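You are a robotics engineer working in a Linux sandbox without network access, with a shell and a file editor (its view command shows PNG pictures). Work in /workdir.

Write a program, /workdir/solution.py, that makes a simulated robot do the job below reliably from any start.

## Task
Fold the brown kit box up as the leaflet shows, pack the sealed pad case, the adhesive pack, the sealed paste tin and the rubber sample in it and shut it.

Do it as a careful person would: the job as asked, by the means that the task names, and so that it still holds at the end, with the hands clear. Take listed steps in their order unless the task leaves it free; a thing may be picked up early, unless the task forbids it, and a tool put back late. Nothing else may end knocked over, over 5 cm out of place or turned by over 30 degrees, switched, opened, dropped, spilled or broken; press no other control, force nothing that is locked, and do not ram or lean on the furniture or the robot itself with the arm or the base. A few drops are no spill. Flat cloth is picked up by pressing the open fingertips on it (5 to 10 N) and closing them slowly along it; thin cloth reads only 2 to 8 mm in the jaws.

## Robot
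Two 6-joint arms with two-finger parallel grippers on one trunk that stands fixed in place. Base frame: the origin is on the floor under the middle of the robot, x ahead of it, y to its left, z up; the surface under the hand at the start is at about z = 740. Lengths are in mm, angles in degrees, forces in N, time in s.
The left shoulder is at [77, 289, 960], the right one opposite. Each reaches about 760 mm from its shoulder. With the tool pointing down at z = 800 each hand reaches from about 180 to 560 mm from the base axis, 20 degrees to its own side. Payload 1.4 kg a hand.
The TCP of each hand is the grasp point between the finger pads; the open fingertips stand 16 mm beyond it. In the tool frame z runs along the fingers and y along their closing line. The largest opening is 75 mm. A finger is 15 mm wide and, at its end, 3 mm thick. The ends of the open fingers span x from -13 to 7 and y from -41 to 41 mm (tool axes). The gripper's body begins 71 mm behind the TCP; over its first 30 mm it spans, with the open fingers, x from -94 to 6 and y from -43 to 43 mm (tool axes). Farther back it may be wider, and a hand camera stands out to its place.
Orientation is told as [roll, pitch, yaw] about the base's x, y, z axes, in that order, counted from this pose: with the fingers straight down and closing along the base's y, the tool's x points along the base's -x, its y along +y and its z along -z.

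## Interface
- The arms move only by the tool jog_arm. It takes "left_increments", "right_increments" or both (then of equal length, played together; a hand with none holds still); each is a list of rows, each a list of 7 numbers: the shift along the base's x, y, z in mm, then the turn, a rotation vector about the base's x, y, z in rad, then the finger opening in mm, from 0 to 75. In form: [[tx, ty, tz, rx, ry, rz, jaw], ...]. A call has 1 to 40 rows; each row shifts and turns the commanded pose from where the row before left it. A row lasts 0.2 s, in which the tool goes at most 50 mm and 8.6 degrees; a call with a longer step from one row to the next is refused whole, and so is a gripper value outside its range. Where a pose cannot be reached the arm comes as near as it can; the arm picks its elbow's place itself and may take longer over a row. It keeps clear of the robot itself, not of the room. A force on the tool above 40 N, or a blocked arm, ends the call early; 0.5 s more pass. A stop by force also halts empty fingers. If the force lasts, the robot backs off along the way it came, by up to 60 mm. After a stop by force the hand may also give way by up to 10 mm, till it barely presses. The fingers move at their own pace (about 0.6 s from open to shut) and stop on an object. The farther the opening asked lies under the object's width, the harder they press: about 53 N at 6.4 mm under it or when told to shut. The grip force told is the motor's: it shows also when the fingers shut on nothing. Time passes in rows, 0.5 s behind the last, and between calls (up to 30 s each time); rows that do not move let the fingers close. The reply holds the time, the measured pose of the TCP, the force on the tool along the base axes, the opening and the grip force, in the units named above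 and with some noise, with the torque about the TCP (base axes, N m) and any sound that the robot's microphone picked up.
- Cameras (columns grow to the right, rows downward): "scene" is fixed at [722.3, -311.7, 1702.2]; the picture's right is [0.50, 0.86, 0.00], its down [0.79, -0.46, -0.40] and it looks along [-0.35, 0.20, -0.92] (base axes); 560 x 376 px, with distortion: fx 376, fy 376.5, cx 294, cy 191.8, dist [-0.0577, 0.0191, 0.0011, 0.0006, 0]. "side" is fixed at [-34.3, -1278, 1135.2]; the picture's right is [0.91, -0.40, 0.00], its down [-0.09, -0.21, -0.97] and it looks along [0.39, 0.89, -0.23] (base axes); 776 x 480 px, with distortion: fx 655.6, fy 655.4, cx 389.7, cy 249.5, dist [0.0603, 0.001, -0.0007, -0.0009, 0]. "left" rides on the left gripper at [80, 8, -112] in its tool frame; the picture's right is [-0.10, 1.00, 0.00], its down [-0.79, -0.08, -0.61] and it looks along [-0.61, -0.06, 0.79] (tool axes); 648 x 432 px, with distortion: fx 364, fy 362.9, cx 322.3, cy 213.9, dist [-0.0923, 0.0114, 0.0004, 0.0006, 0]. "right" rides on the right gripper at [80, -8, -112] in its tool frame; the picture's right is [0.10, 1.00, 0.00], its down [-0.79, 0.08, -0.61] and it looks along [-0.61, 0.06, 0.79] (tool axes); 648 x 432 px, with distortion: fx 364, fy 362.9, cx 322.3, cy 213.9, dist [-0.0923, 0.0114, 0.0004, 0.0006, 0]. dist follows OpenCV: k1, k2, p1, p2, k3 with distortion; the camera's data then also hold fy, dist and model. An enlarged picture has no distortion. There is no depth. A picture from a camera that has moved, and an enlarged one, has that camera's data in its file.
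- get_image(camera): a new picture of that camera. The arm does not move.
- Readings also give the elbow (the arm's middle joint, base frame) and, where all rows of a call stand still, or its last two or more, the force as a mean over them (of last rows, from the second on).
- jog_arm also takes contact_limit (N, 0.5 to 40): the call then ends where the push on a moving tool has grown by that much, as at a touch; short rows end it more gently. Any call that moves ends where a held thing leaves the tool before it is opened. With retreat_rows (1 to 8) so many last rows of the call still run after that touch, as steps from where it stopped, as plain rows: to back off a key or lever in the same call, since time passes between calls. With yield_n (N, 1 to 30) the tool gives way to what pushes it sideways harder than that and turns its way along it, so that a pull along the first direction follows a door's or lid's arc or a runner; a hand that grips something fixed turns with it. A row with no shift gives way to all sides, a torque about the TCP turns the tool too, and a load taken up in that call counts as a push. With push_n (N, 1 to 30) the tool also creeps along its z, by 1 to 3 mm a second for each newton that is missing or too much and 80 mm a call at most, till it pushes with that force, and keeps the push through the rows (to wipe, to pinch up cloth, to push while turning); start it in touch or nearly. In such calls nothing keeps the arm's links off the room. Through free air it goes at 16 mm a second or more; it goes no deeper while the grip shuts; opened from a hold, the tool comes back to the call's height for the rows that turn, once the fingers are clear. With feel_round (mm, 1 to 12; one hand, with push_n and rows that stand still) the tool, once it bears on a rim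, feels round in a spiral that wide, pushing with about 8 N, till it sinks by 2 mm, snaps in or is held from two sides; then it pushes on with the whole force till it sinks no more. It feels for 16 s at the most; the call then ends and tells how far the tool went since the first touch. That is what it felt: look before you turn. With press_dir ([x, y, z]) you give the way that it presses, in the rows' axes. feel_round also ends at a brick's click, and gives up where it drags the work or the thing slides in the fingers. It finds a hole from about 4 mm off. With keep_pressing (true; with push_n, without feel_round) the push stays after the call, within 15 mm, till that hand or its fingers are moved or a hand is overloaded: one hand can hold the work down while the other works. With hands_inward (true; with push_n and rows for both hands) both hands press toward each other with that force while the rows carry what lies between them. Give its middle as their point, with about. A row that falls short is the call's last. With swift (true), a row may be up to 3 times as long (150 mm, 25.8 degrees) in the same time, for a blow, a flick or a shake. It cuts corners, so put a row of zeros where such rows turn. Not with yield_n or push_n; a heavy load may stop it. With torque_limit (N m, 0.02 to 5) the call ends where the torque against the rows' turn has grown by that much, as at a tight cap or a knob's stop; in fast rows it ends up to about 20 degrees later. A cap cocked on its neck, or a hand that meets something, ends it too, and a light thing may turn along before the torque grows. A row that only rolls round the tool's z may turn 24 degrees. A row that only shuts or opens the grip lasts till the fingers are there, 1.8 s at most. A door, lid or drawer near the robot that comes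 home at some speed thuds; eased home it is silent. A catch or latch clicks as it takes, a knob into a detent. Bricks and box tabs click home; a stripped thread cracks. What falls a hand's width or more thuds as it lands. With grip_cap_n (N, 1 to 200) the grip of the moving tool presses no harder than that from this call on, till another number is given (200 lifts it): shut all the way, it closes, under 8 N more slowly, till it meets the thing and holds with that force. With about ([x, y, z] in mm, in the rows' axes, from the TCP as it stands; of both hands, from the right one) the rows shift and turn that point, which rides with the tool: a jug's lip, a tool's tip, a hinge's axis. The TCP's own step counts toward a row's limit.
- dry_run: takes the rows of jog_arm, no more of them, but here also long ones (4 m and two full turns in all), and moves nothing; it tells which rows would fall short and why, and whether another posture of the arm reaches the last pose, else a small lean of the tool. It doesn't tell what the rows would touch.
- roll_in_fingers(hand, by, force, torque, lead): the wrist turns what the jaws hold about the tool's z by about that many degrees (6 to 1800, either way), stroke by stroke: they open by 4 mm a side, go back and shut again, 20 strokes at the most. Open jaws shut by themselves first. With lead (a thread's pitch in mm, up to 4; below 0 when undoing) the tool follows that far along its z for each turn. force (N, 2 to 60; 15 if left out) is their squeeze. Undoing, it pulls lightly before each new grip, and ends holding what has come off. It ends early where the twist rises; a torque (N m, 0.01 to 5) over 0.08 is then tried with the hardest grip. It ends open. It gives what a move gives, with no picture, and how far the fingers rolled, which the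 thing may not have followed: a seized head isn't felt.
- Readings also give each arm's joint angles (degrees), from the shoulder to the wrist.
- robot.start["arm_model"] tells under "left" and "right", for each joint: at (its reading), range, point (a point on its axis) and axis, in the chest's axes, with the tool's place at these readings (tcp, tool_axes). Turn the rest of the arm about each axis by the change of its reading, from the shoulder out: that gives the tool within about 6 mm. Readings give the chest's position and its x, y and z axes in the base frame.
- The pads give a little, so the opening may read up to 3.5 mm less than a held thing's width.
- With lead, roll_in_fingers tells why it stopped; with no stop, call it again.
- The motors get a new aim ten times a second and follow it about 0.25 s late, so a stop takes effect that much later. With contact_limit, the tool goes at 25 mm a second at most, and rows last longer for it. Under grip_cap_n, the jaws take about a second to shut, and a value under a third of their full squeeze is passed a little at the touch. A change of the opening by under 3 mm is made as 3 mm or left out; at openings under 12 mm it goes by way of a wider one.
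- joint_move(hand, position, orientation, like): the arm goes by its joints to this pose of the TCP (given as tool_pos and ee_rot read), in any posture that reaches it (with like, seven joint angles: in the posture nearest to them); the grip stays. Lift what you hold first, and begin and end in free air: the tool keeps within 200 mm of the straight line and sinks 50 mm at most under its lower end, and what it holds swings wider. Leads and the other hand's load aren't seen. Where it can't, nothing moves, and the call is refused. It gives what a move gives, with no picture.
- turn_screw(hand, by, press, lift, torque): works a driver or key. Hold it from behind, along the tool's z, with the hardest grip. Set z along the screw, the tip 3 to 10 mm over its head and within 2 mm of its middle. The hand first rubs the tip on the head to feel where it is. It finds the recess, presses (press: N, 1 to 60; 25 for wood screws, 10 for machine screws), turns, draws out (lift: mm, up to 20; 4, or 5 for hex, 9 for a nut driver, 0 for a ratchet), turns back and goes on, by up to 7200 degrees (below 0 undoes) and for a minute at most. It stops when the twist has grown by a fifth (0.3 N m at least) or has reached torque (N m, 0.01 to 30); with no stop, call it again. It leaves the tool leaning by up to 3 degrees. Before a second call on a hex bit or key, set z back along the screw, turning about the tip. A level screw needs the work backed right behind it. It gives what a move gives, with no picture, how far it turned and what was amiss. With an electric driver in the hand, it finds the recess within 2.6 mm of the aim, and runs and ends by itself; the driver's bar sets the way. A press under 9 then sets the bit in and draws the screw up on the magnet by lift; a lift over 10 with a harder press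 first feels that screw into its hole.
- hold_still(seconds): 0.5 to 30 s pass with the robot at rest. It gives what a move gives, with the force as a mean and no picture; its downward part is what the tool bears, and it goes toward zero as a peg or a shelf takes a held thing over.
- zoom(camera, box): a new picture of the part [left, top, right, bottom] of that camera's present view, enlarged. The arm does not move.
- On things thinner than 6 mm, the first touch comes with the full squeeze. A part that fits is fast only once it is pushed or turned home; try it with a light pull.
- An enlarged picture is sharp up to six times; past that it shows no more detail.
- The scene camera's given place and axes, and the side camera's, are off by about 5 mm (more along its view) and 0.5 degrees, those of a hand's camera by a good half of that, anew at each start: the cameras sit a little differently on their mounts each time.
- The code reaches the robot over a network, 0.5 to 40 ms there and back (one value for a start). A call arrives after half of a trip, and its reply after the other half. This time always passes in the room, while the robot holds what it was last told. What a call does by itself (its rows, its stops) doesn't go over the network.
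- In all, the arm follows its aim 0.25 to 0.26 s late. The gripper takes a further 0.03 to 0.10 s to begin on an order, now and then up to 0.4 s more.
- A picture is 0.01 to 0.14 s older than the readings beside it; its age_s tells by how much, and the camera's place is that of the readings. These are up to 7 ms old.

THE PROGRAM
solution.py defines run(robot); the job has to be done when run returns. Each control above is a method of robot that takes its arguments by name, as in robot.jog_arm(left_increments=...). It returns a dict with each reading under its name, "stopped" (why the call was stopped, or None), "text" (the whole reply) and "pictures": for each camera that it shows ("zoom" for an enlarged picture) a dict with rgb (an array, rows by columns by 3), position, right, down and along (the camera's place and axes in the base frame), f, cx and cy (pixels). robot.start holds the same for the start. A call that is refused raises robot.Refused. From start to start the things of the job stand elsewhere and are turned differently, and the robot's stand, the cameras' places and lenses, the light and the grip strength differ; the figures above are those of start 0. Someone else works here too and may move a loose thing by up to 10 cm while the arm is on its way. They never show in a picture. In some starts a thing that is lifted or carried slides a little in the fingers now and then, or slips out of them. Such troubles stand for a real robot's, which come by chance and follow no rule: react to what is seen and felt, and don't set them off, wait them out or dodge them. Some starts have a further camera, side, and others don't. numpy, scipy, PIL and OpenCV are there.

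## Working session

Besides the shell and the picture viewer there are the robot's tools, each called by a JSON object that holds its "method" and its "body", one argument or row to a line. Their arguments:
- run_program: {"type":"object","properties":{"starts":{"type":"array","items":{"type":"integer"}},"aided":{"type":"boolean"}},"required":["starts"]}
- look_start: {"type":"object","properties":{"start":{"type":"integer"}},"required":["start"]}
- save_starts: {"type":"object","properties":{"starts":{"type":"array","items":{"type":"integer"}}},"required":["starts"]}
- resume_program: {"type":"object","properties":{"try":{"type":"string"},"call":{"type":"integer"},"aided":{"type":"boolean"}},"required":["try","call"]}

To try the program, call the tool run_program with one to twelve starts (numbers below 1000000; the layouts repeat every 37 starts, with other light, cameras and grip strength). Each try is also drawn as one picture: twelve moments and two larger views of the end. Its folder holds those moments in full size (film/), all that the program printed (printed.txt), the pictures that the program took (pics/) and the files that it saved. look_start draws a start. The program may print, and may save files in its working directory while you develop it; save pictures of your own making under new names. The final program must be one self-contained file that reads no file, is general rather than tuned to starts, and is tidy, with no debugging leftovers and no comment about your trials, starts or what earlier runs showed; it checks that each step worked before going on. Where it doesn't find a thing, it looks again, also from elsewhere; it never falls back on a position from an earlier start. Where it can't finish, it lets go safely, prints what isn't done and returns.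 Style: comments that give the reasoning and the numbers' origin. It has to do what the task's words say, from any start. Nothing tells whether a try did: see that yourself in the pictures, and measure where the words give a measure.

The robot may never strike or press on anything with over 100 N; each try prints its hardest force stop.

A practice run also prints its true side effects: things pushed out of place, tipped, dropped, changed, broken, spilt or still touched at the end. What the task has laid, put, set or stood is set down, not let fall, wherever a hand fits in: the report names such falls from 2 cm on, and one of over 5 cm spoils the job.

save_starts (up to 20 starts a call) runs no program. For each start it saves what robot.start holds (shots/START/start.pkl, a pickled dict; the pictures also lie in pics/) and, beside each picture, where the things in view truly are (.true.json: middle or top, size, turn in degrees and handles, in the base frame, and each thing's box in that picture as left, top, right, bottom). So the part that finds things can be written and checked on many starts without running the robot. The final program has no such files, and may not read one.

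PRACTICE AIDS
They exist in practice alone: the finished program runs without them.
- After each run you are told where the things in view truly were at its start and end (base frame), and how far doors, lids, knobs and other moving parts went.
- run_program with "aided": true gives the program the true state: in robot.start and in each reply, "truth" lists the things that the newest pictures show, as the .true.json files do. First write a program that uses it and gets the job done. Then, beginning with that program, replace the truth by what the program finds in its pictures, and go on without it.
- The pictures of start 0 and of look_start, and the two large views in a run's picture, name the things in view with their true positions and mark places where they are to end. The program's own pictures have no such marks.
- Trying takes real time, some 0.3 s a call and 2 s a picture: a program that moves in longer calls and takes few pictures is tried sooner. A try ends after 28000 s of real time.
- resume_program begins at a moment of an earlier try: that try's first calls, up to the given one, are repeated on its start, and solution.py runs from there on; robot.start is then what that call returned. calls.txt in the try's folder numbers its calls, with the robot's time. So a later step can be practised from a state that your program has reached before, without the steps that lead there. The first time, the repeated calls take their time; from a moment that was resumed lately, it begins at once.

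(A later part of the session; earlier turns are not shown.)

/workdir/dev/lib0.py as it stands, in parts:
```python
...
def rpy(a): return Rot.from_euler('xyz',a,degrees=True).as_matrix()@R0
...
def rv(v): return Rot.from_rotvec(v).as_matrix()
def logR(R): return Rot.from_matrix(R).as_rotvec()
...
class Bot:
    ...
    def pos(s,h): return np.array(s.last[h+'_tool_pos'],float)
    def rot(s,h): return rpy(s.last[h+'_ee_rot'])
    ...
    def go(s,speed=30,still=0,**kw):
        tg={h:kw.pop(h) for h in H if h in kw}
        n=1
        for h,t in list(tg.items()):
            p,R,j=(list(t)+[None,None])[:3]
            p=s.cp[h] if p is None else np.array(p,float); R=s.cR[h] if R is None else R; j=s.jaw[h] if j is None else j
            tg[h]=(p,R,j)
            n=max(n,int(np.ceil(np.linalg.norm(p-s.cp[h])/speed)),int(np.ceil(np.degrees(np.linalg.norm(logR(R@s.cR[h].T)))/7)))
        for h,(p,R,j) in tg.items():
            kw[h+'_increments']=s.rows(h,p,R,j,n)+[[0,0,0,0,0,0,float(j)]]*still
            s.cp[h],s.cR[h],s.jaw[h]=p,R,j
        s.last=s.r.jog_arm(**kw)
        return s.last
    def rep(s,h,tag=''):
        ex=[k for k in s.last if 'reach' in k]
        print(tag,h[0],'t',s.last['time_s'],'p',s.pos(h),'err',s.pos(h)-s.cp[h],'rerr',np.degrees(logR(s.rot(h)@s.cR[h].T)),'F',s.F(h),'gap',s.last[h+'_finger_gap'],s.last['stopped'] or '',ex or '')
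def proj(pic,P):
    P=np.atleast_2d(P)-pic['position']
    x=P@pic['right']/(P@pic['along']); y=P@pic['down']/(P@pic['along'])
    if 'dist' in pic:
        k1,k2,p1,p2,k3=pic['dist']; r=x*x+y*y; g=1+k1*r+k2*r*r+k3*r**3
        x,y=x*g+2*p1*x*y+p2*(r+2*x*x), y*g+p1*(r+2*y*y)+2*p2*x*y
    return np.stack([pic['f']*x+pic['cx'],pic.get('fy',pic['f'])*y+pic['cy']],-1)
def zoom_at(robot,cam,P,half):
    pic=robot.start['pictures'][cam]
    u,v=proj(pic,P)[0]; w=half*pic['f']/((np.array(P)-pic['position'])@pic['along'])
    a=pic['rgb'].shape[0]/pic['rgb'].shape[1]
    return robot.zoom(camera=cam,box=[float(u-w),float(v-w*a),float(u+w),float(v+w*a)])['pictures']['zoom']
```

View /tmp/m.png

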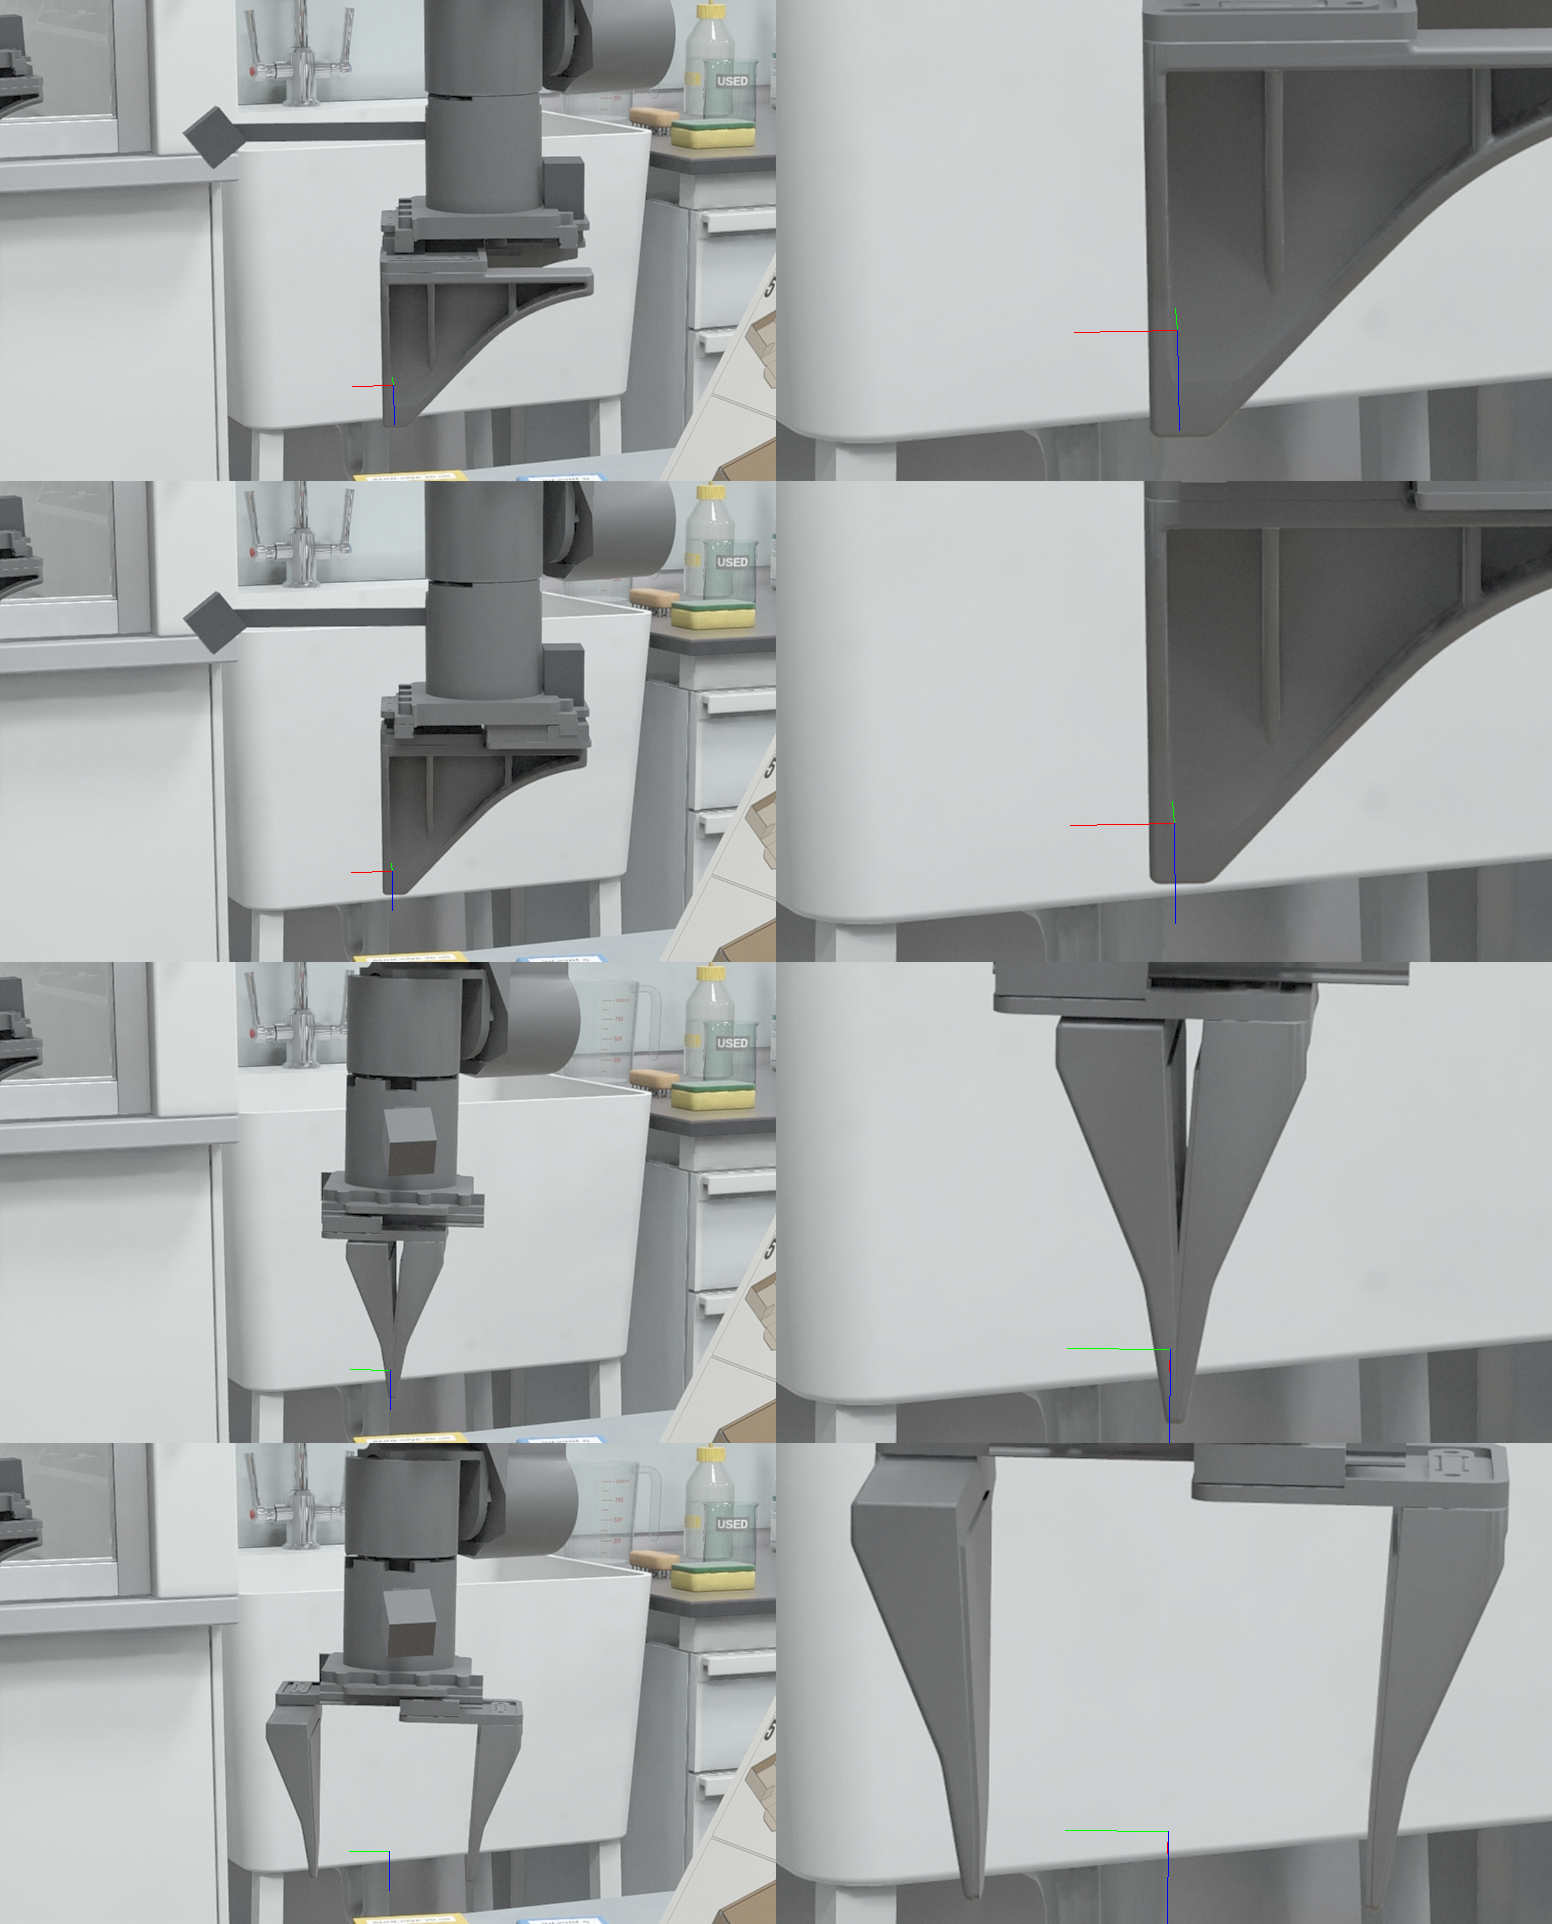

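```bash
cd /workdir
cat > dev/tl.py <<'E'
import pickle,json,glob,numpy as np,cv2,sys
sys.path.insert(0,'/workdir/dev')
def load(i):
    s=pickle.load(open(f'/workdir/shots/{i}/start.pkl','rb')); th={}
    for f in glob.glob(f'/workdir/shots/{i}/pics/*.true.json'):
        for t in json.load(open(f))['things']: th[t['name']]=t
    return s,th
def boxpose(th):
    b=th['brown kit box']; c=np.array(b['centre'][:2])
    d=np.array(th['brown kit box wall top']['centre'][:2])-np.array(th['brown kit box back wall']['centre'][:2])
    return c,np.arctan2(d[1],d[0])-np.pi/2
E
python3 - <<'E'
import sys; sys.path.insert(0,'/workdir/dev')
from tl import *; from lib0 import *
ims=[]
for i in range(0,37,2)[:18]:
    s,th=load(i); c,a=boxpose(th)
    us=np.arange(330,-260,-2.); vs=np.arange(480,-520,-2.)
    V,U=np.meshgrid(vs,us)
    P=np.stack([c[0]+np.cos(a)*U-np.sin(a)*V,c[1]+np.sin(a)*U+np.cos(a)*V,0*U+741],-1).reshape(-1,3)
    pic=s['pictures']['scene']; q=proj(pic,P).reshape(*U.shape,2).astype(np.float32)
    im=cv2.remap(pic['rgb'],q[...,0],q[...,1],cv2.INTER_LINEAR)
    for u in (-145,-195,145,195): cv2.line(im,(0,(330-u)//2),(40,(330-u)//2),(255,0,0),1); cv2.line(im,(200,(330-u)//2),(230,(330-u)//2),(255,0,0),1)
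    cv2.putText(im,str(i),(5,20),0,0.7,(255,255,0),2)
    ims.append(im)
m=np.vstack([np.hstack(ims[r*3:r*3+3]) for r in range(4)])
cv2.imwrite('/tmp/m.png',m[...,::-1])
E
```

```text
(no output)
```

View /tmp/m.png

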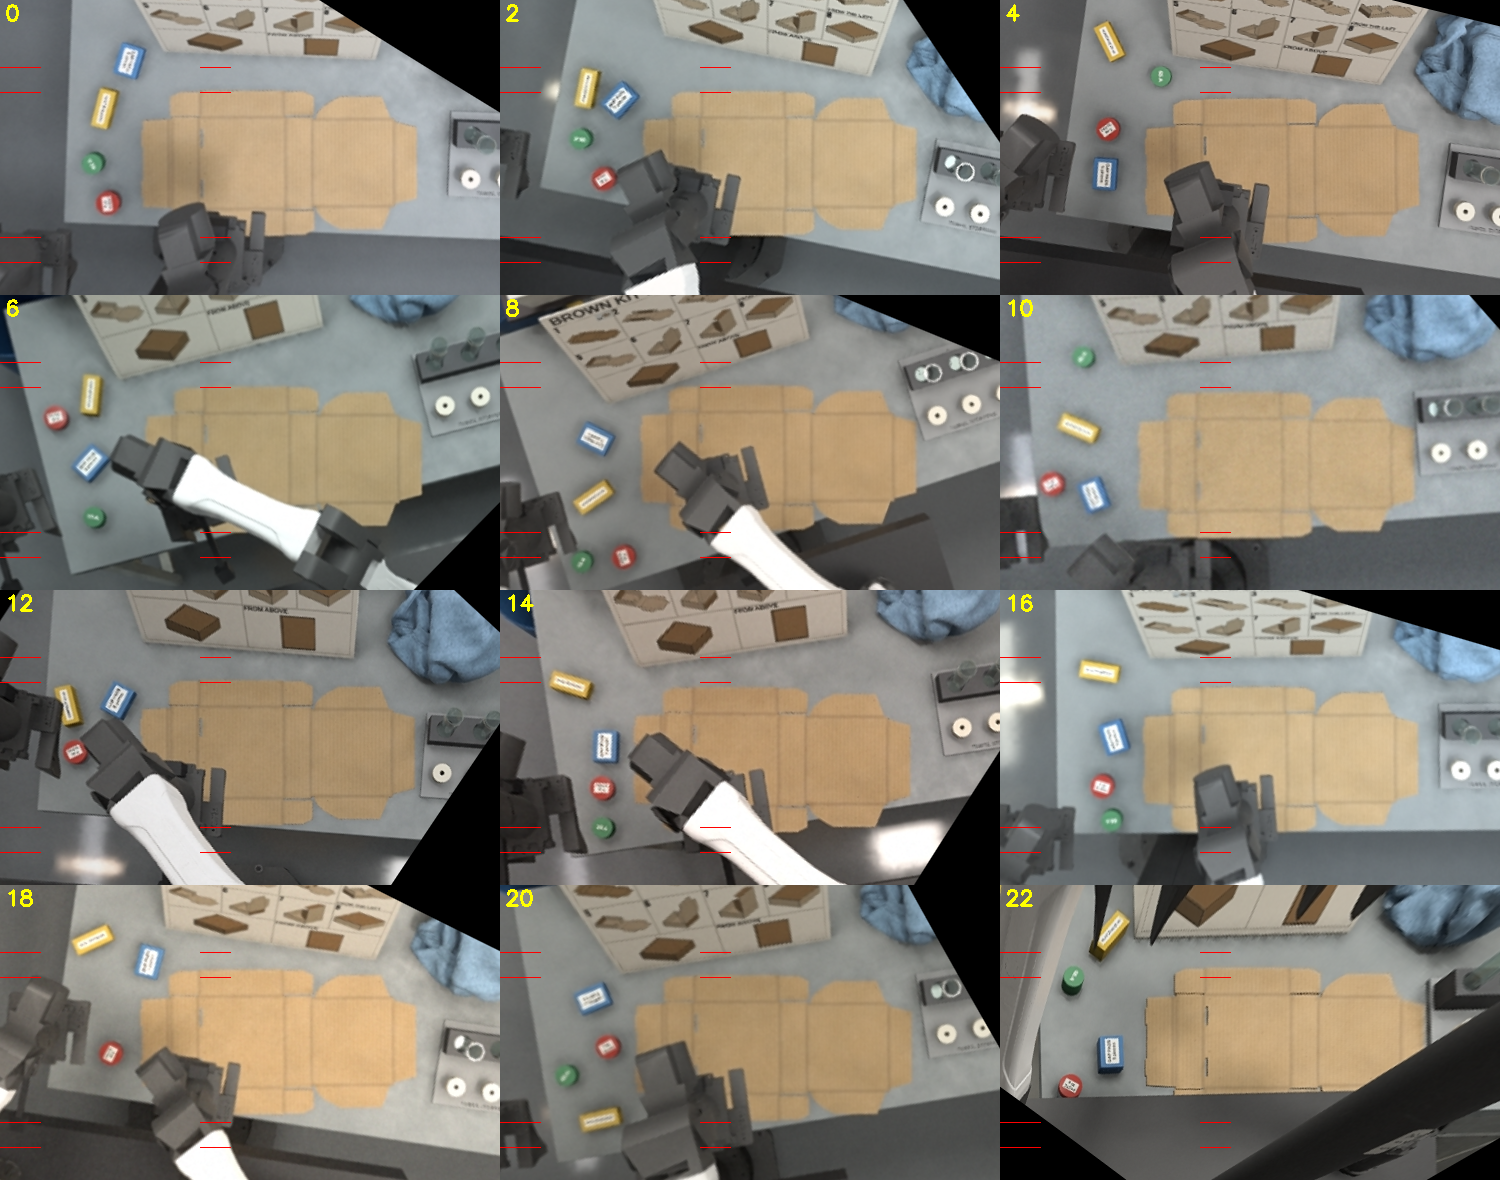

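```bash
cd /workdir
cat >> dev/lib0.py <<'E'
def ik(h,p,R):
    """joint angles (deg) and the slack of the reach (mm)"""
    sg=1 if h=='left' else -1
    W=np.array(p)+R@[-44.,0,-166.4]-[60,300*sg,960]
    az=np.arctan2(W[1],W[0]); e=np.array([np.cos(az),np.sin(az),0]); n=np.array([-e[1],e[0],0])
    z=R[:,2]; lat=np.arcsin(np.clip(z@n,-1,1)); pit=np.arctan2(z@e,z[2])%(2*np.pi)
    r=np.hypot(W[0],W[1])-20-74*np.sin(pit); hh=W[2]-74*np.cos(pit); D=np.hypot(r,hh)
    a,b=264.,252.2
    el=np.arccos(np.clip((D*D-a*a-b*b)/(2*a*b),-1,1))
    j2=np.arctan2(r,hh)-np.arctan2(b*np.sin(el),a+b*np.cos(el)); j3=el+np.radians(13.77); j4=pit-j2-j3
    x0=e*np.cos(pit)-np.array([0,0,1])*np.sin(pit); y0=np.cross(z,x0)
    j6=np.arctan2(R[:,0]@y0,R[:,0]@x0)
    return np.degrees([-sg*az,j2,j3,j4,lat,j6]),a+b-D
def truth(b,tag='',cams=('scene',)):
    th={}
    for c in cams:
        r=b.r.get_image(camera=c)
        for t in r.get('truth',[]): th[t['name'].replace('brown kit box','B')]=t
    s=' '.join(''.join(w[0] for w in n.split()[1:])+'=%.0f'%t['now'] for n,t in sorted(th.items()) if 'now' in t)
    B=th.get('B'); print('  T',tag,s,(B['centre'],B['yaw'],B['tilt']) if B else '')
    return th
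def tool(yaw,tilt=0,toward=0):
    """fingers tilted by `tilt` so that they point toward azimuth `toward`"""
    a=np.radians(toward)
    return rv(np.radians(tilt)*np.array([np.sin(a),-np.cos(a),0]))@rpy([0,0,yaw])
TIP=np.array([0,0,15.])
E
cat > dev/e2.py <<'E'
def run(robot):
    b=Bot(robot)
    B=[t for t in robot.start['truth'] if t['name']=='brown kit box'][0]
    c=np.array(B['centre']); c[2]=740; ya=B['yaw']+180 if B['yaw']<0 else B['yaw']-180
    Rb=rv([0,0,np.radians(ya)])
    P=lambda u,v,z: c+Rb@[u,v,z]
    RL=tool(-45,25,-50); RR=tool(ya-88)
    tl=lambda q:q-RL@TIP; tr=lambda q:q-RR@TIP
    print(ik('left',tl(P(0,70,3)),RL),ik('right',tr(P(165,-20,0)),RR))
    b.go(right=(tr(P(165,-20,120)),RR,0))
    b.go(left=(tl(P(0,70,60)),RL,0),right=(tr(P(165,-20,30)),),still=2); b.rep('left'); b.rep('right')
    print(b.last['left_joint angles'],ik('left',b.pos('left'),b.rot('left'))[0]);print(b.last['right_joint angles'],ik('right',b.pos('right'),b.rot('right'))[0])
    for z in (10,0,-10,-20,-30):
        b.go(left=(tl(P(0,70,z)),),still=2,speed=10); b.rep('left',z)
    for z in (10,0,-6,-12):
        b.go(right=(tr(P(165,-20,z)),),still=2,speed=10); b.rep('right',z)
    truth(b); zoom_at(robot,'side',P(145,-20,20),100); robot.get_image(camera='right')
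    for u in (150,140,130):
        b.go(right=(tr(P(u,-20,-8)),),still=2,speed=5); b.rep('right',u)
    truth(b); zoom_at(robot,'side',P(145,-20,20),100)
    for a in (15,30,50,70,90):
        t=np.radians(a)
        b.go(right=(tr(P(91.5+53*np.cos(t)-12*np.cos(t),-20,45*np.sin(t)-2)),),still=2,speed=5); b.rep('right',a)
        truth(b,a); zoom_at(robot,'side',P(145,-20,20),100)
    b.go(right=(tr(P(165,-20,80)),),still=2,speed=20);truth(b,'rel')
    robot.hold_still(seconds=10);truth(b,'later')
E
cat dev/lib0.py dev/e2.py > solution.py
```

```text
(no output)
```

{"method": "run_program", "body": {
  "starts": [3],
  "aided": true
}}

```text
start 3: the program ran to its end; ended at 38 s after 38 calls; force stops 0; side effects: kit box is still touched; picture: runs/006_start3/film.png
truly, at the start (base frame, mm): brown kit box middle [410.0, -85.0, 741.0], turned 177.0 degrees; sealed pad case middle [373.0, 201.0, 749.0], turned -108.0 degrees; brown kit box inside top [410.0, -87.0, 743.0], turned 177.0 degrees; adhesive pack middle [505.0, 221.0, 750.0], turned -160.0 degrees; sealed paste tin middle [285.0, 125.0, 749.0], turned 11.0 degrees; rubber sample middle [611.0, 147.0, 749.0], turned 38.0 degrees; brown kit box right side middle [292.0, -78.0, 741.0], turned to 0.0 degrees (shut 90.0, open 0.0); brown kit box right back ear middle [286.0, -191.0, 741.0], turned to 0.0 degrees (shut 90.0, open 0.0); brown kit box right front ear middle [299.0, 34.0, 741.0], turned to -0.0 degrees (shut 90.0, open 0.0); brown kit box inner wall middle [420.0, 87.0, 741.0], turned to -0.0 degrees (shut 90.0, open 0.0); brown kit box back wall middle [403.0, -198.0, 741.0], turned to -0.0 degrees (shut 90.0, open 0.0); brown kit box wall top middle [418.0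, 58.0, 741.0], turned to -0.0 degrees (shut 90.0, open 0.0); brown kit box front wall middle [417.0, 28.0, 741.0], turned to -0.0 degrees (shut 90.0, open 0.0); brown kit box right lid wing middle [289.0, -303.0, 741.0], turned to 0.0 degrees (shut 90.0, open 0.0); brown kit box lid middle [397.0, -306.0, 741.0], turned to 0.0 degrees (shut 90.0, open 0.0); brown kit box left side middle [528.0, -92.0, 741.0], turned to 0.0 degrees (shut 90.0, open 0.0)
truly, at the end (base frame, mm): brown kit box middle [411.0, -87.0, 741.0], turned 176.0 degrees; sealed pad case middle [373.0, 201.0, 749.0], turned -108.0 degrees; brown kit box inside top [411.0, -88.0, 743.0], turned 176.0 degrees; adhesive pack middle [505.0, 221.0, 750.0], turned -160.0 degrees; sealed paste tin middle [285.0, 125.0, 749.0], turned 11.0 degrees; rubber sample middle [611.0, 147.0, 749.0], turned 38.0 degrees; brown kit box front wall middle [418.0, 26.0, 741.0], turned to 0.0 degrees (shut 90.0, open 0.0); brown kit box left side middle [529.0, -94.0, 741.0], turned to 0.0 degrees (shut 90.0, open 0.0); brown kit box wall top middle [420.0, 56.0, 742.0], turned to -0.0 degrees (shut 90.0, open 0.0); brown kit box inner wall middle [422.0, 86.0, 742.0], turned to -0.0 degrees (shut 90.0, open 0.0); brown kit box left back ear middle [522.0, -206.0, 742.0], turned to 0.0 degrees (shut 90.0, open 0.0); brown kit box left front ear middle [536.0, 18.0, 742.0], turned to 0.0 degrees (shut 90.0, open 0.0); brown kit box right front ear middle [300.0, 33.0, 741.0], turned to 0.0 degrees (shut 90.0, open 0.0); box leaflet middle [697.0, -120.0, 873.0], turned -90.0 degrees; brown kit box right side middle [293.0, -79.0, 741.0], turned to 0.0 degrees (shut 90.0, open 0.0); brown kit box back wall middle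 [404.0, -200.0, 741.0], turned to 0.0 degrees (shut 90.0, open 0.0)
truly, parts that move: brown kit box right side turns from 90 (shut) to 0 (open) degrees: 0 at the start, 0 to 0 on the way, 0 at the end; brown kit box right back ear turns from 90 (shut) to 0 (open) degrees: 0 at the start, 0 to 0 on the way, 0 at the end; brown kit box right front ear turns from 90 (shut) to 0 (open) degrees: -0 at the start, -0 to -0 on the way, 0 at the end; brown kit box inner wall turns from 90 (shut) to 0 (open) degrees: -0 at the start, -0 to -0 on the way, -0 at the end; brown kit box back wall turns from 90 (shut) to 0 (open) degrees: -0 at the start, -0 to -0 on the way, 0 at the end; brown kit box wall top turns from 90 (shut) to 0 (open) degrees: -0 at the start, -0 to -0 on the way, -0 at the end; brown kit box front wall turns from 90 (shut) to 0 (open) degrees: -0 at the start, -0 to -0 on the way, 0 at the end; brown kit box right lid wing turns from 90 (shut) to 0 (open) degrees: 0 at the start, 0 to 0 on the way, 0 at the end
 p [ 532.8 -107.2  788.1] err [-40.9   6.4  23.1] rerr [-0.3 -0.8 12.8] F [3.2 1.1 1. ] gap 0.0  
0 r t 15.1 p [ 535.2 -106.2  784.5] err [-38.5   7.4  29.5] rerr [-0.2 -1.5 12.8] F [-0.6  1.9  2. ] gap 0.0  
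-6 r t 16.3 p [ 535.2 -106.2  780.5] err [-38.5   7.4  31.5] rerr [-0.1 -1.7 12.8] F [-1.7  0.   2.5] gap 0.0  
-12 r t 17.4 p [ 536.2 -105.9  775.7] err [-37.5   7.7  32.7] rerr [-0.1 -1.8 12.8] F [0.8 1.5 1.8] gap 0.0  
  T  bw=0 fw=0 iw=-0 lbe=0 lfe=0 ls=0 rfe=0 rs=0 wt=-0 ([411.0, -86.0, 741.0], 177.0, 0)
150 r t 19.3 p [ 522.  -107.9  761.6] err [-36.7   4.9  14.6] rerr [-0.2 -1.1 12.5] F [8.3 1.6 0.3] gap 0.0  
140 r t 20.6 p [ 516.2 -108.5  761.8] err [-32.6   3.8  14.8] rerr [ 0.  -1.7 12. ] F [7.6 1.5 0. ] gap 0.0  
130 r t 21.6 p [ 512.1 -109.2  761.8] err [-26.7   2.6  14.8] rerr [ 0.  -1.7 11.9] F [7.8 1.9 0.7] gap 0.0  ['right hand out of reach, approached as far as the arm can']
  T  bw=0 fw=0 iw=-0 lbe=0 lfe=0 ls=0 rfe=0 rs=0 wt=-0 ([411.0, -86.0, 741.0], 177.0, 0)
15 r t 22.4 p [ 511.5 -109.2  761.7] err [-28.4   2.6  -2.9] rerr [ 0.  -1.6 11.9] F [7.3 0.7 0. ] gap 0.0  ['right hand out of reach, approached as far as the arm can']
  T 15 bw=0 fw=0 iw=-0 lbe=0 lfe=0 ls=0 rfe=0 rs=0 wt=-0 ([411.0, -86.0, 741.0], 177.0, 0)
30 r t 23.2 p [ 511.4 -109.2  761.7] err [-24.4   2.4 -13.8] rerr [ 0.  -1.6 11.9] F [7.2 2.  0.2] gap 0.0  ['right hand out of reach, approached as far as the arm can']
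  T 30 bw=0 fw=0 iw=-0 lbe=0 lfe=0 ls=0 rfe=0 rs=0 wt=-0 ([411.0, -86.0, 741.0], 177.0, 0)
50 r t 24.1 p [ 511.3 -109.2  761.7] err [-15.3   1.9 -25.8] rerr [ 0.  -1.6 11.9] F [ 7.5  1.9 -0.3] gap 0.0  ['right hand out of reach, approached as far as the arm can']
  T 50 bw=0 fw=0 iw=-0 lbe=0 lfe=0 ls=0 rfe=0 rs=0 wt=-0 ([411.0, -86.0, 741.0], 177.0, 0)
70 r t 24.9 p [ 511.2 -109.2  761.7] err [ -3.1   1.3 -33.6] rerr [ 0.  -1.6 11.9] F [ 7.3  0.8 -0.5] gap 0.0  ['right hand out of reach, approached as far as the arm can']
  T 70 bw=0 fw=0 iw=-0 lbe=0 lfe=0 ls=0 rfe=0 rs=0 wt=-0 ([411.0, -86.0, 741.0], 177.0, 0)
90 r t 25.8 p [ 511.1 -109.1  761.7] err [ 10.8   0.7 -36.3] rerr [ 0.  -1.6 11.9] F [ 6.7  1.4 -0.9] gap 0.0  ['right hand out of reach, approached as far as the arm can']
  T 90 bw=0 fw=0 iw=-0 lbe=0 lfe=0 ls=0 rfe=0 rs=0 wt=-0 ([411.0, -86.0, 741.0], 177.0, 0)
  T rel bw=0 fw=0 iw=-0 lbe=0 lfe=0 ls=0 rfe=0 rs=0 wt=-0 ([411.0, -86.0, 741.0], 177.0, 0)
  T later bw=0 fw=0 iw=-0 lbe=0 lfe=0 ls=0 rfe=0 rs=0 wt=-0 ([411.0, -87.0, 741.0], 176.0, 0)
```

```bash
cd /workdir; head -14 runs/006_start3/printed.txt; ls runs/006_start3/pics | head -30 | tr '\n' ' '; python3 - <<'E'
import cv2,glob
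f=sorted(glob.glob('runs/006_start3/pics/*_scene.png'))[1]; a=cv2.imread(f)
z=cv2.imread(sorted(glob.glob('runs/006_start3/pics/*_zoom.png'))[0]); z=cv2.resize(z,None,fx=a.shape[0]/z.shape[0],fy=a.shape[0]/z.shape[0])
cv2.imwrite('/tmp/m.png',cv2.hconcat([a,z]))
E
```

```text
(array([40.5, 45. , 96.2, 14. , -4. ,  3.6]), np.float64(127.9333494240172)) (array([ 15.5,  80.4,  25.3,  74.3,   0. , 106.5]), np.float64(2.620959014642949))
 l t 6.1 p [406.2  -2.6 816.9] err [-3.4  7.6  3.3] rerr [0.5 0.4 1.1] F [-3.7  4.3  1.4] gap 0.0  
 r t 6.1 p [ 529.  -108.   797.6] err [-44.7   5.6  12.6] rerr [-0.5  0.5 12.9] F [6.5 3.4 0.5] gap 0.0  
[40.2, 36.8, 0.0, 94.6, 24.5, 86.4, -3.0] [40.2 36.8 94.6 24.4 -3.5  3. ]
[17.5, 62.6, 0.0, 51.0, 66.9, 90.4, 95.6] [17.5 62.7 50.9 67.  -0.4 95.6]
10 l t 8.1 p [415.2 -10.9 775.2] err [ 5.6 -0.7 11.6] rerr [-0.6 -0.9  1. ] F [ 1.1 -1.   2.3] gap 0.0  
0 l t 9.2 p [415.7 -11.8 766. ] err [ 6.1 -1.6 12.4] rerr [-0.7 -1.   1. ] F [-0.2 -0.5  1.7] gap 0.0  
-10 l t 10.4 p [416.4 -12.4 760.2] err [ 6.8 -2.2 16.6] rerr [-0.8 -1.1  0.9] F [-0.7  0.9  6. ] gap 0.0  
-20 l t 11.5 p [416.4 -12.6 759.5] err [ 6.8 -2.4 25.9] rerr [-0.8 -1.2  0.9] F [-2.7  1.7  9.1] gap 0.0  
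-30 l t 12.7 p [416.9 -13.1 758.8] err [ 7.3 -2.9 35.2] rerr [-0.8 -1.3  0.9] F [-5.5  4.9 15.3] gap 0.0  
10 r t 14.0 p [ 532.8 -107.2  788.1] err [-40.9   6.4  23.1] rerr [-0.3 -0.8 12.8] F [3.2 1.1 1. ] gap 0.0  
0 r t 15.1 p [ 535.2 -106.2  784.5] err [-38.5   7.4  29.5] rerr [-0.2 -1.5 12.8] F [-0.6  1.9  2. ] gap 0.0  
-6 r t 16.3 p [ 535.2 -106.2  780.5] err [-38.5   7.4  31.5] rerr [-0.1 -1.7 12.8] F [-1.7  0.   2.5] gap 0.0  
-12 r t 17.4 p [ 536.2 -105.9  775.7] err [-37.5   7.7  32.7] rerr [-0.1 -1.8 12.8] F [0.8 1.5 1.8] gap 0.0  
000_left.json 000_left.png 000_right.json 000_right.png 000_scene.json 000_scene.png 000_side.json 000_side.png 015_scene.json 015_scene.png 016_zoom.json 016_zoom.png 017_right.json 017_right.png 021_scene.json 021_scene.png 022_zoom.json 022_zoom.png 024_scene.json 024_scene.png 025_zoom.json 025_zoom.png 027_scene.json 027_scene.png 028_zoom.json 028_zoom.png 030_scene.json 030_scene.png 031_zoom.json 031_zoom.png 
```

View /tmp/m.png

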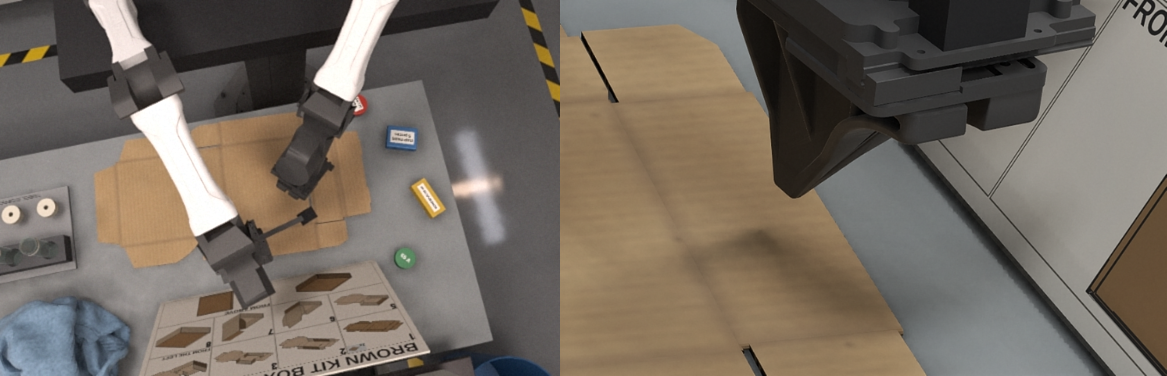

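```bash
cd /workdir; python3 - <<'E'
s=open('dev/lib0.py').read()
s=s.replace("""        s.last=s.r.jog_arm(**kw)
        return s.last""","""        s.last=s.r.jog_arm(**kw)
        for k in s.last:
            if 'reach' in k: print('   SHORT',k[:5],s.last[k]); h=k.split()[0]; s.cp[h],s.cR[h]=s.pos(h),s.rot(h)
        if s.last['stopped']:
            print('   STOP',s.last['stopped'])
            for h in tg: s.cp[h],s.cR[h]=s.pos(h),s.rot(h)
        for k in s.last:
            if 'sound' in k or 'hear' in k: print('   SOUND',s.last[k])
        return s.last""")
s=s.replace(",s.last['stopped'] or '',ex or '')",")")
open('dev/lib0.py','w').write(s)
s=open('dev/e2.py').read()
s=s.replace("P(0,70,","P(-30,70,").replace("P(165,-20,120)","P(165,-20,70)").replace("b.go(right=(tr(P(165,-20,70)),RR,0))","b.go(right=(tr(P(60,-60,120)),RR,0));b.go(right=(tr(P(165,-20,70)),RR,0))")
s=s.replace("""    print(b.last['left_joint angles'],ik('left',b.pos('left'),b.rot('left'))[0]);print(b.last['right_joint angles'],ik('right',b.pos('right'),b.rot('right'))[0])\n""","")
s=s.replace("(10,0,-10,-20,-30)","(0,-30)").replace("(10,0,-6,-12)","(0,-8,-14)").replace("-20,-8))","-20,-12))")
open('dev/e2.py','w').write(s)
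E
cat dev/lib0.py dev/e2.py > solution.py
cat > dev/mont.py <<'E'
import cv2,glob,sys,numpy as np,os
# usage: mont.py pattern cols width [indices]
d=sorted(glob.glob('/workdir/runs/*'))[-1] if not os.environ.get('RUN') else glob.glob('/workdir/runs/'+os.environ['RUN']+'*')[0]
f=sorted(glob.glob(d+'/'+sys.argv[1]),key=lambda x:[int(t) if t.isdigit() else t for t in __import__('re').split(r'(\d+)',x)]); cols=int(sys.argv[2]); w=int(sys.argv[3])
if len(sys.argv)>4: f=eval('f['+sys.argv[4]+']') if ':' in sys.argv[4] else [f[int(i)] for i in sys.argv[4].split(',')]
ims=[]
for x in f:
    a=cv2.imread(x); a=cv2.resize(a,(w,int(w*0.64)),interpolation=cv2.INTER_AREA); cv2.putText(a,os.path.basename(x)[:-4],(3,14),0,0.45,(0,255,255),1); ims.append(a)
while len(ims)%cols: ims.append(ims[0]*0)
cv2.imwrite('/tmp/m.png',np.vstack([np.hstack(ims[i:i+cols]) for i in range(0,len(ims),cols)]))
print(d,len(f))
E
```

```text
(no output)
```

{"method": "run_program", "body": {
  "starts": [18],
  "aided": true
}}

```text
start 18: the program ran to its end; ended at 42 s after 35 calls; force stops 0; side effects: kit box is still touched; picture: runs/007_start18/film.png
truly, at the start (base frame, mm): brown kit box middle [349.0, -91.0, 741.0], turned -171.0 degrees; sealed pad case middle [481.0, 112.0, 749.0], turned -6.0 degrees; brown kit box inside top [349.0, -93.0, 743.0], turned -171.0 degrees; adhesive pack middle [507.0, 228.0, 750.0], turned 123.0 degrees; sealed paste tin middle [290.0, 160.0, 749.0], turned -19.0 degrees; rubber sample middle [359.0, 265.0, 749.0], turned 125.0 degrees; brown kit box right front ear middle [214.0, 2.0, 741.0], turned to -0.0 degrees (shut 90.0, open 0.0); brown kit box right side middle [232.0, -109.0, 741.0], turned to 0.0 degrees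 (shut 90.0, open 0.0); brown kit box front wall middle [331.0, 21.0, 741.0], turned to -0.0 degrees (shut 90.0, open 0.0); brown kit box wall top middle [326.0, 50.0, 741.0], turned to -0.0 degrees (shut 90.0, open 0.0); brown kit box inner wall middle [322.0, 79.0, 741.0], turned to -0.0 degrees (shut 90.0, open 0.0); brown kit box right back ear middle [249.0, -221.0, 741.0], turned to 0.0 degrees (shut 90.0, open 0.0); brown kit box back wall middle [366.0, -203.0, 741.0], turned to -0.0 degrees (shut 90.0, open 0.0); brown kit box left front ear middle [448.0, 38.0, 741.0], turned to -0.0 degrees (shut 90.0, open 0.0); brown kit box left side middle [465.0, -73.0, 741.0], turned to 0.0 degrees (shut 90.0, open 0.0); brown kit box left back ear middle [483.0, -184.0, 741.0], turned to 0.0 degrees (shut 90.0, open 0.0)
truly, at the end (base frame, mm): brown kit box middle [352.0, -96.0, 741.0], turned -171.0 degrees; sealed pad case middle [481.0, 112.0, 749.0], turned -6.0 degrees; brown kit box inside top [352.0, -98.0, 743.0], turned -171.0 degrees; adhesive pack middle [507.0, 228.0, 750.0], turned 123.0 degrees; sealed paste tin middle [290.0, 160.0, 749.0], turned -19.0 degrees; rubber sample middle [359.0, 265.0, 749.0], turned 125.0 degrees; brown kit box front wall middle [335.0, 16.0, 742.0], turned to 0.0 degrees (shut 90.0, open 0.0); brown kit box wall top middle [330.0, 45.0, 742.0], turned to -0.0 degrees (shut 90.0, open 0.0); brown kit box right front ear middle [218.0, -3.0, 742.0], turned to 0.0 degrees (shut 90.0, open 0.0); brown kit box left side middle [469.0, -78.0, 742.0], turned to 0.8 degrees (shut 90.0, open 0.0); brown kit box inner wall middle [326.0, 74.0, 742.0], turned to -0.0 degrees (shut 90.0, open 0.0); brown kit box right side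 middle [235.0, -114.0, 742.0], turned to 0.0 degrees (shut 90.0, open 0.0); box leaflet middle [647.0, -120.0, 873.0], turned -90.0 degrees; brown kit box left back ear middle [486.0, -190.0, 742.0], turned to 0.1 degrees (shut 90.0, open 0.0); brown kit box left front ear middle [452.0, 33.0, 742.0], turned to 0.0 degrees (shut 90.0, open 0.0); brown kit box back wall middle [369.0, -208.0, 741.0], turned to 0.0 degrees (shut 90.0, open 0.0)
truly, parts that move: brown kit box right front ear turns from 90 (shut) to 0 (open) degrees: -0 at the start, -0 to -0 on the way, 0 at the end; brown kit box right side turns from 90 (shut) to 0 (open) degrees: 0 at the start, 0 to 0 on the way, 0 at the end; brown kit box front wall turns from 90 (shut) to 0 (open) degrees: -0 at the start, -0 to -0 on the way, 0 at the end; brown kit box wall top turns from 90 (shut) to 0 (open) degrees: -0 at the start, -0 to -0 on the way, -0 at the end; brown kit box inner wall turns from 90 (shut) to 0 (open) degrees: -0 at the start, -0 to -0 on the way, -0 at the end; brown kit box right back ear turns from 90 (shut) to 0 (open) degrees: 0 at the start, 0 to 0 on the way, 0 at the end; brown kit box back wall turns from 90 (shut) to 0 (open) degrees: -0 at the start, -0 to -0 on the way, 0 at the end; brown kit box left front ear turns from 90 (shut) to 0 (open) degrees: -0 at the start, -0 to -0 on the way, 0 at the end
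4.3,   1. ,  -7.2]), np.float64(192.53118102454522)) (array([20.3, 63.4, 59.5, 57.1,  0. , 99.3]), np.float64(40.549325265530456))
 l t 7.6 p [304.1 -21.7 820.1] err [-0.2 -0.   6.5] rerr [-0.3  0.4  0.5] F [0.2 0.8 1.2] gap 0.0
 r t 7.6 p [521.6 -86.  800.6] err [ 6.5 -1.1 15.6] rerr [ 0.1 -1.7  0.2] F [0.8 0.7 2.4] gap 0.0
0 l t 9.7 p [306.8 -25.3 761.1] err [ 2.5 -3.6  7.5] rerr [-0.8 -0.1  0.3] F [-0.1  0.4  2.4] gap 0.0
-30 l t 11.3 p [308.9 -28.4 757.7] err [ 4.6 -6.7 34.1] rerr [-1.3 -0.6  0.2] F [-4.   6.4 22.6] gap 0.0
0 r t 12.8 p [521.7 -85.6 769.1] err [ 6.6 -0.7 14.1] rerr [ 0.1 -1.6  0.2] F [0.8 0.1 1.2] gap 0.0
-8 r t 14.0 p [522.4 -85.5 760.6] err [ 7.3 -0.6 13.6] rerr [ 0.1 -1.6  0.2] F [0.9 0.  1.6] gap 0.0
-14 r t 15.1 p [522.  -85.6 755.5] err [ 6.9 -0.7 14.5] rerr [ 0.1 -1.7  0.1] F [ 0.8 -0.5  0.7] gap 0.0
  T  bw=0 fw=0 iw=-0 lbe=0 lfe=0 ls=0 rfe=0 rs=0 wt=-0 ([351.0, -95.0, 741.0], -171.0, 0)
150 r t 17.0 p [520.6 -85.4 755.4] err [20.3  1.9 12.4] rerr [ 1.1 -4.  -0.1] F [7.6 1.6 3.1] gap 0.0
140 r t 18.6 p [519.  -85.7 755.1] err [28.6  3.2 12.1] rerr [ 1.6 -5.5 -0.7] F [7.8 0.8 3. ] gap 0.0
130 r t 20.1 p [514.8 -86.7 755. ] err [34.3  3.7 12. ] rerr [ 2.1 -6.6 -1.3] F [9.6 1.1 2.1] gap 0.0
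  T  bw=0 fw=0 iw=-0 lbe=0 lfe=0 ls=0 rfe=0 rs=0 wt=-0 ([351.0, -95.0, 741.0], -171.0, 0)
15 r t 22.2 p [495.9 -91.1 756.3] err [14.3 -0.9 -8.3] rerr [ 0.4 -2.4 -1.1] F [ 6.1  1.3 -2. ] gap 0.0
  T 15 bw=0 fw=0 iw=-0 lbe=0 lfe=0 ls=0 rfe=0 rs=0 wt=-0 ([351.0, -95.0, 741.0], -171.0, 0)
30 r t 23.8 p [482.5 -94.2 765.9] err [ 4.9 -3.3 -9.6] rerr [-0.5 -0.1 -0.9] F [ 6.2  2.2 -1.8] gap 0.0
  T 30 bw=0 fw=0 iw=-0 lbe=0 lfe=0 ls=1 rfe=0 rs=0 wt=-0 ([351.0, -95.0, 741.0], -171.0, 0)
50 r t 25.7 p [471.8 -96.6 777.7] err [ 3.3 -4.3 -9.8] rerr [-0.5  0.1 -0.7] F [ 6.4  1.7 -1.5] gap 0.0
  T 50 bw=0 fw=0 iw=-0 lbe=0 lfe=0 ls=1 rfe=0 rs=0 wt=-0 ([351.0, -95.0, 741.0], -171.0, 0)
70 r t 27.3 p [ 456.8 -100.2  786.1] err [ 0.4 -6.  -9.2] rerr [-0.9  0.8 -0.4] F [ 5.7  1.3 -0.9] gap 0.0
  T 70 bw=0 fw=0 iw=-0 lbe=0 lfe=0 ls=1 rfe=0 rs=0 wt=-0 ([352.0, -95.0, 741.0], -171.0, 0)
90 r t 29.0 p [ 441.7 -101.9  789.3] err [-0.8 -5.5 -8.7] rerr [-0.9  1.   0.1] F [ 5.8  1.2 -1.2] gap 0.0
  T 90 bw=0 fw=0 iw=-0 lbe=0 lfe=0 ls=1 rfe=0 rs=0 wt=-0 ([352.0, -95.0, 741.0], -171.0, 0)
  T rel bw=0 fw=0 iw=-0 lbe=0 lfe=0 ls=1 rfe=0 rs=0 wt=-0 ([352.0, -96.0, 741.0], -171.0, 0)
  T later bw=0 fw=0 iw=-0 lbe=0 lfe=0 ls=1 rfe=0 rs=0 wt=-0 ([352.0, -96.0, 741.0], -171.0, 0)
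```

```bash
cd /workdir
cat > dev/e3.py <<'E'
def run(robot):
    import pickle
    rng=np.random.default_rng(1)
    b=Bot(robot); log=[]
    B=[t for t in robot.start['truth'] if t['name']=='brown kit box'][0]
    c=np.array(B['centre']); c[2]=740
    def rec(h,pic=False):
        d=dict(h=h,cp=b.cp[h].copy(),cR=b.cR[h].copy(),r={k:v for k,v in b.last.items() if k not in('pictures','truth','text')})
        if pic: d['pic']=robot.get_image(camera=h)['pictures'][h]
        log.append(d)
    def ok(h,p,R):
        for t in np.linspace(0,1,8):
            q,sl=ik(h,b.cp[h]+(p-b.cp[h])*t,rv(t*logR(R@b.cR[h].T))@b.cR[h])
            if sl<8 or abs(q[3])>85 or abs(q[5])>114 or abs(q[4])>70: return False
        return True
    for h,o,park in (('right','left',[250,380,950]),('left','right',[250,-380,950])):
        b.go(**{o:(park,rpy([0,0,0]))})
        for k in range(14):
            for _ in range(500):
                p=c+[rng.uniform(-110,60),rng.uniform(-100,100),rng.uniform(90,190)]
                az=np.degrees(np.arctan2(p[1]-(300 if h=='left' else -300),p[0]-60))
                R=tool(az+rng.uniform(-100,100),rng.uniform(0,35),az+rng.uniform(-90,90))
                if ok(h,p,R) and (p+R@[80,0,-112])[2]>800: break
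            b.go(**{h:(p,R,75)},still=1); rec(h,True)
            for j in range(3):
                p=b.cp[h]+rng.normal(0,12,3); R=rv(rng.normal(0,0.04,3))@b.cR[h]
                if ok(h,p,R): b.go(**{h:(p,R)},speed=8,still=2); rec(h,j==2)
    pickle.dump(log,open('o.pkl','wb'))
E
cat dev/lib0.py dev/e3.py > solution.py
```

```text
(no output)
```

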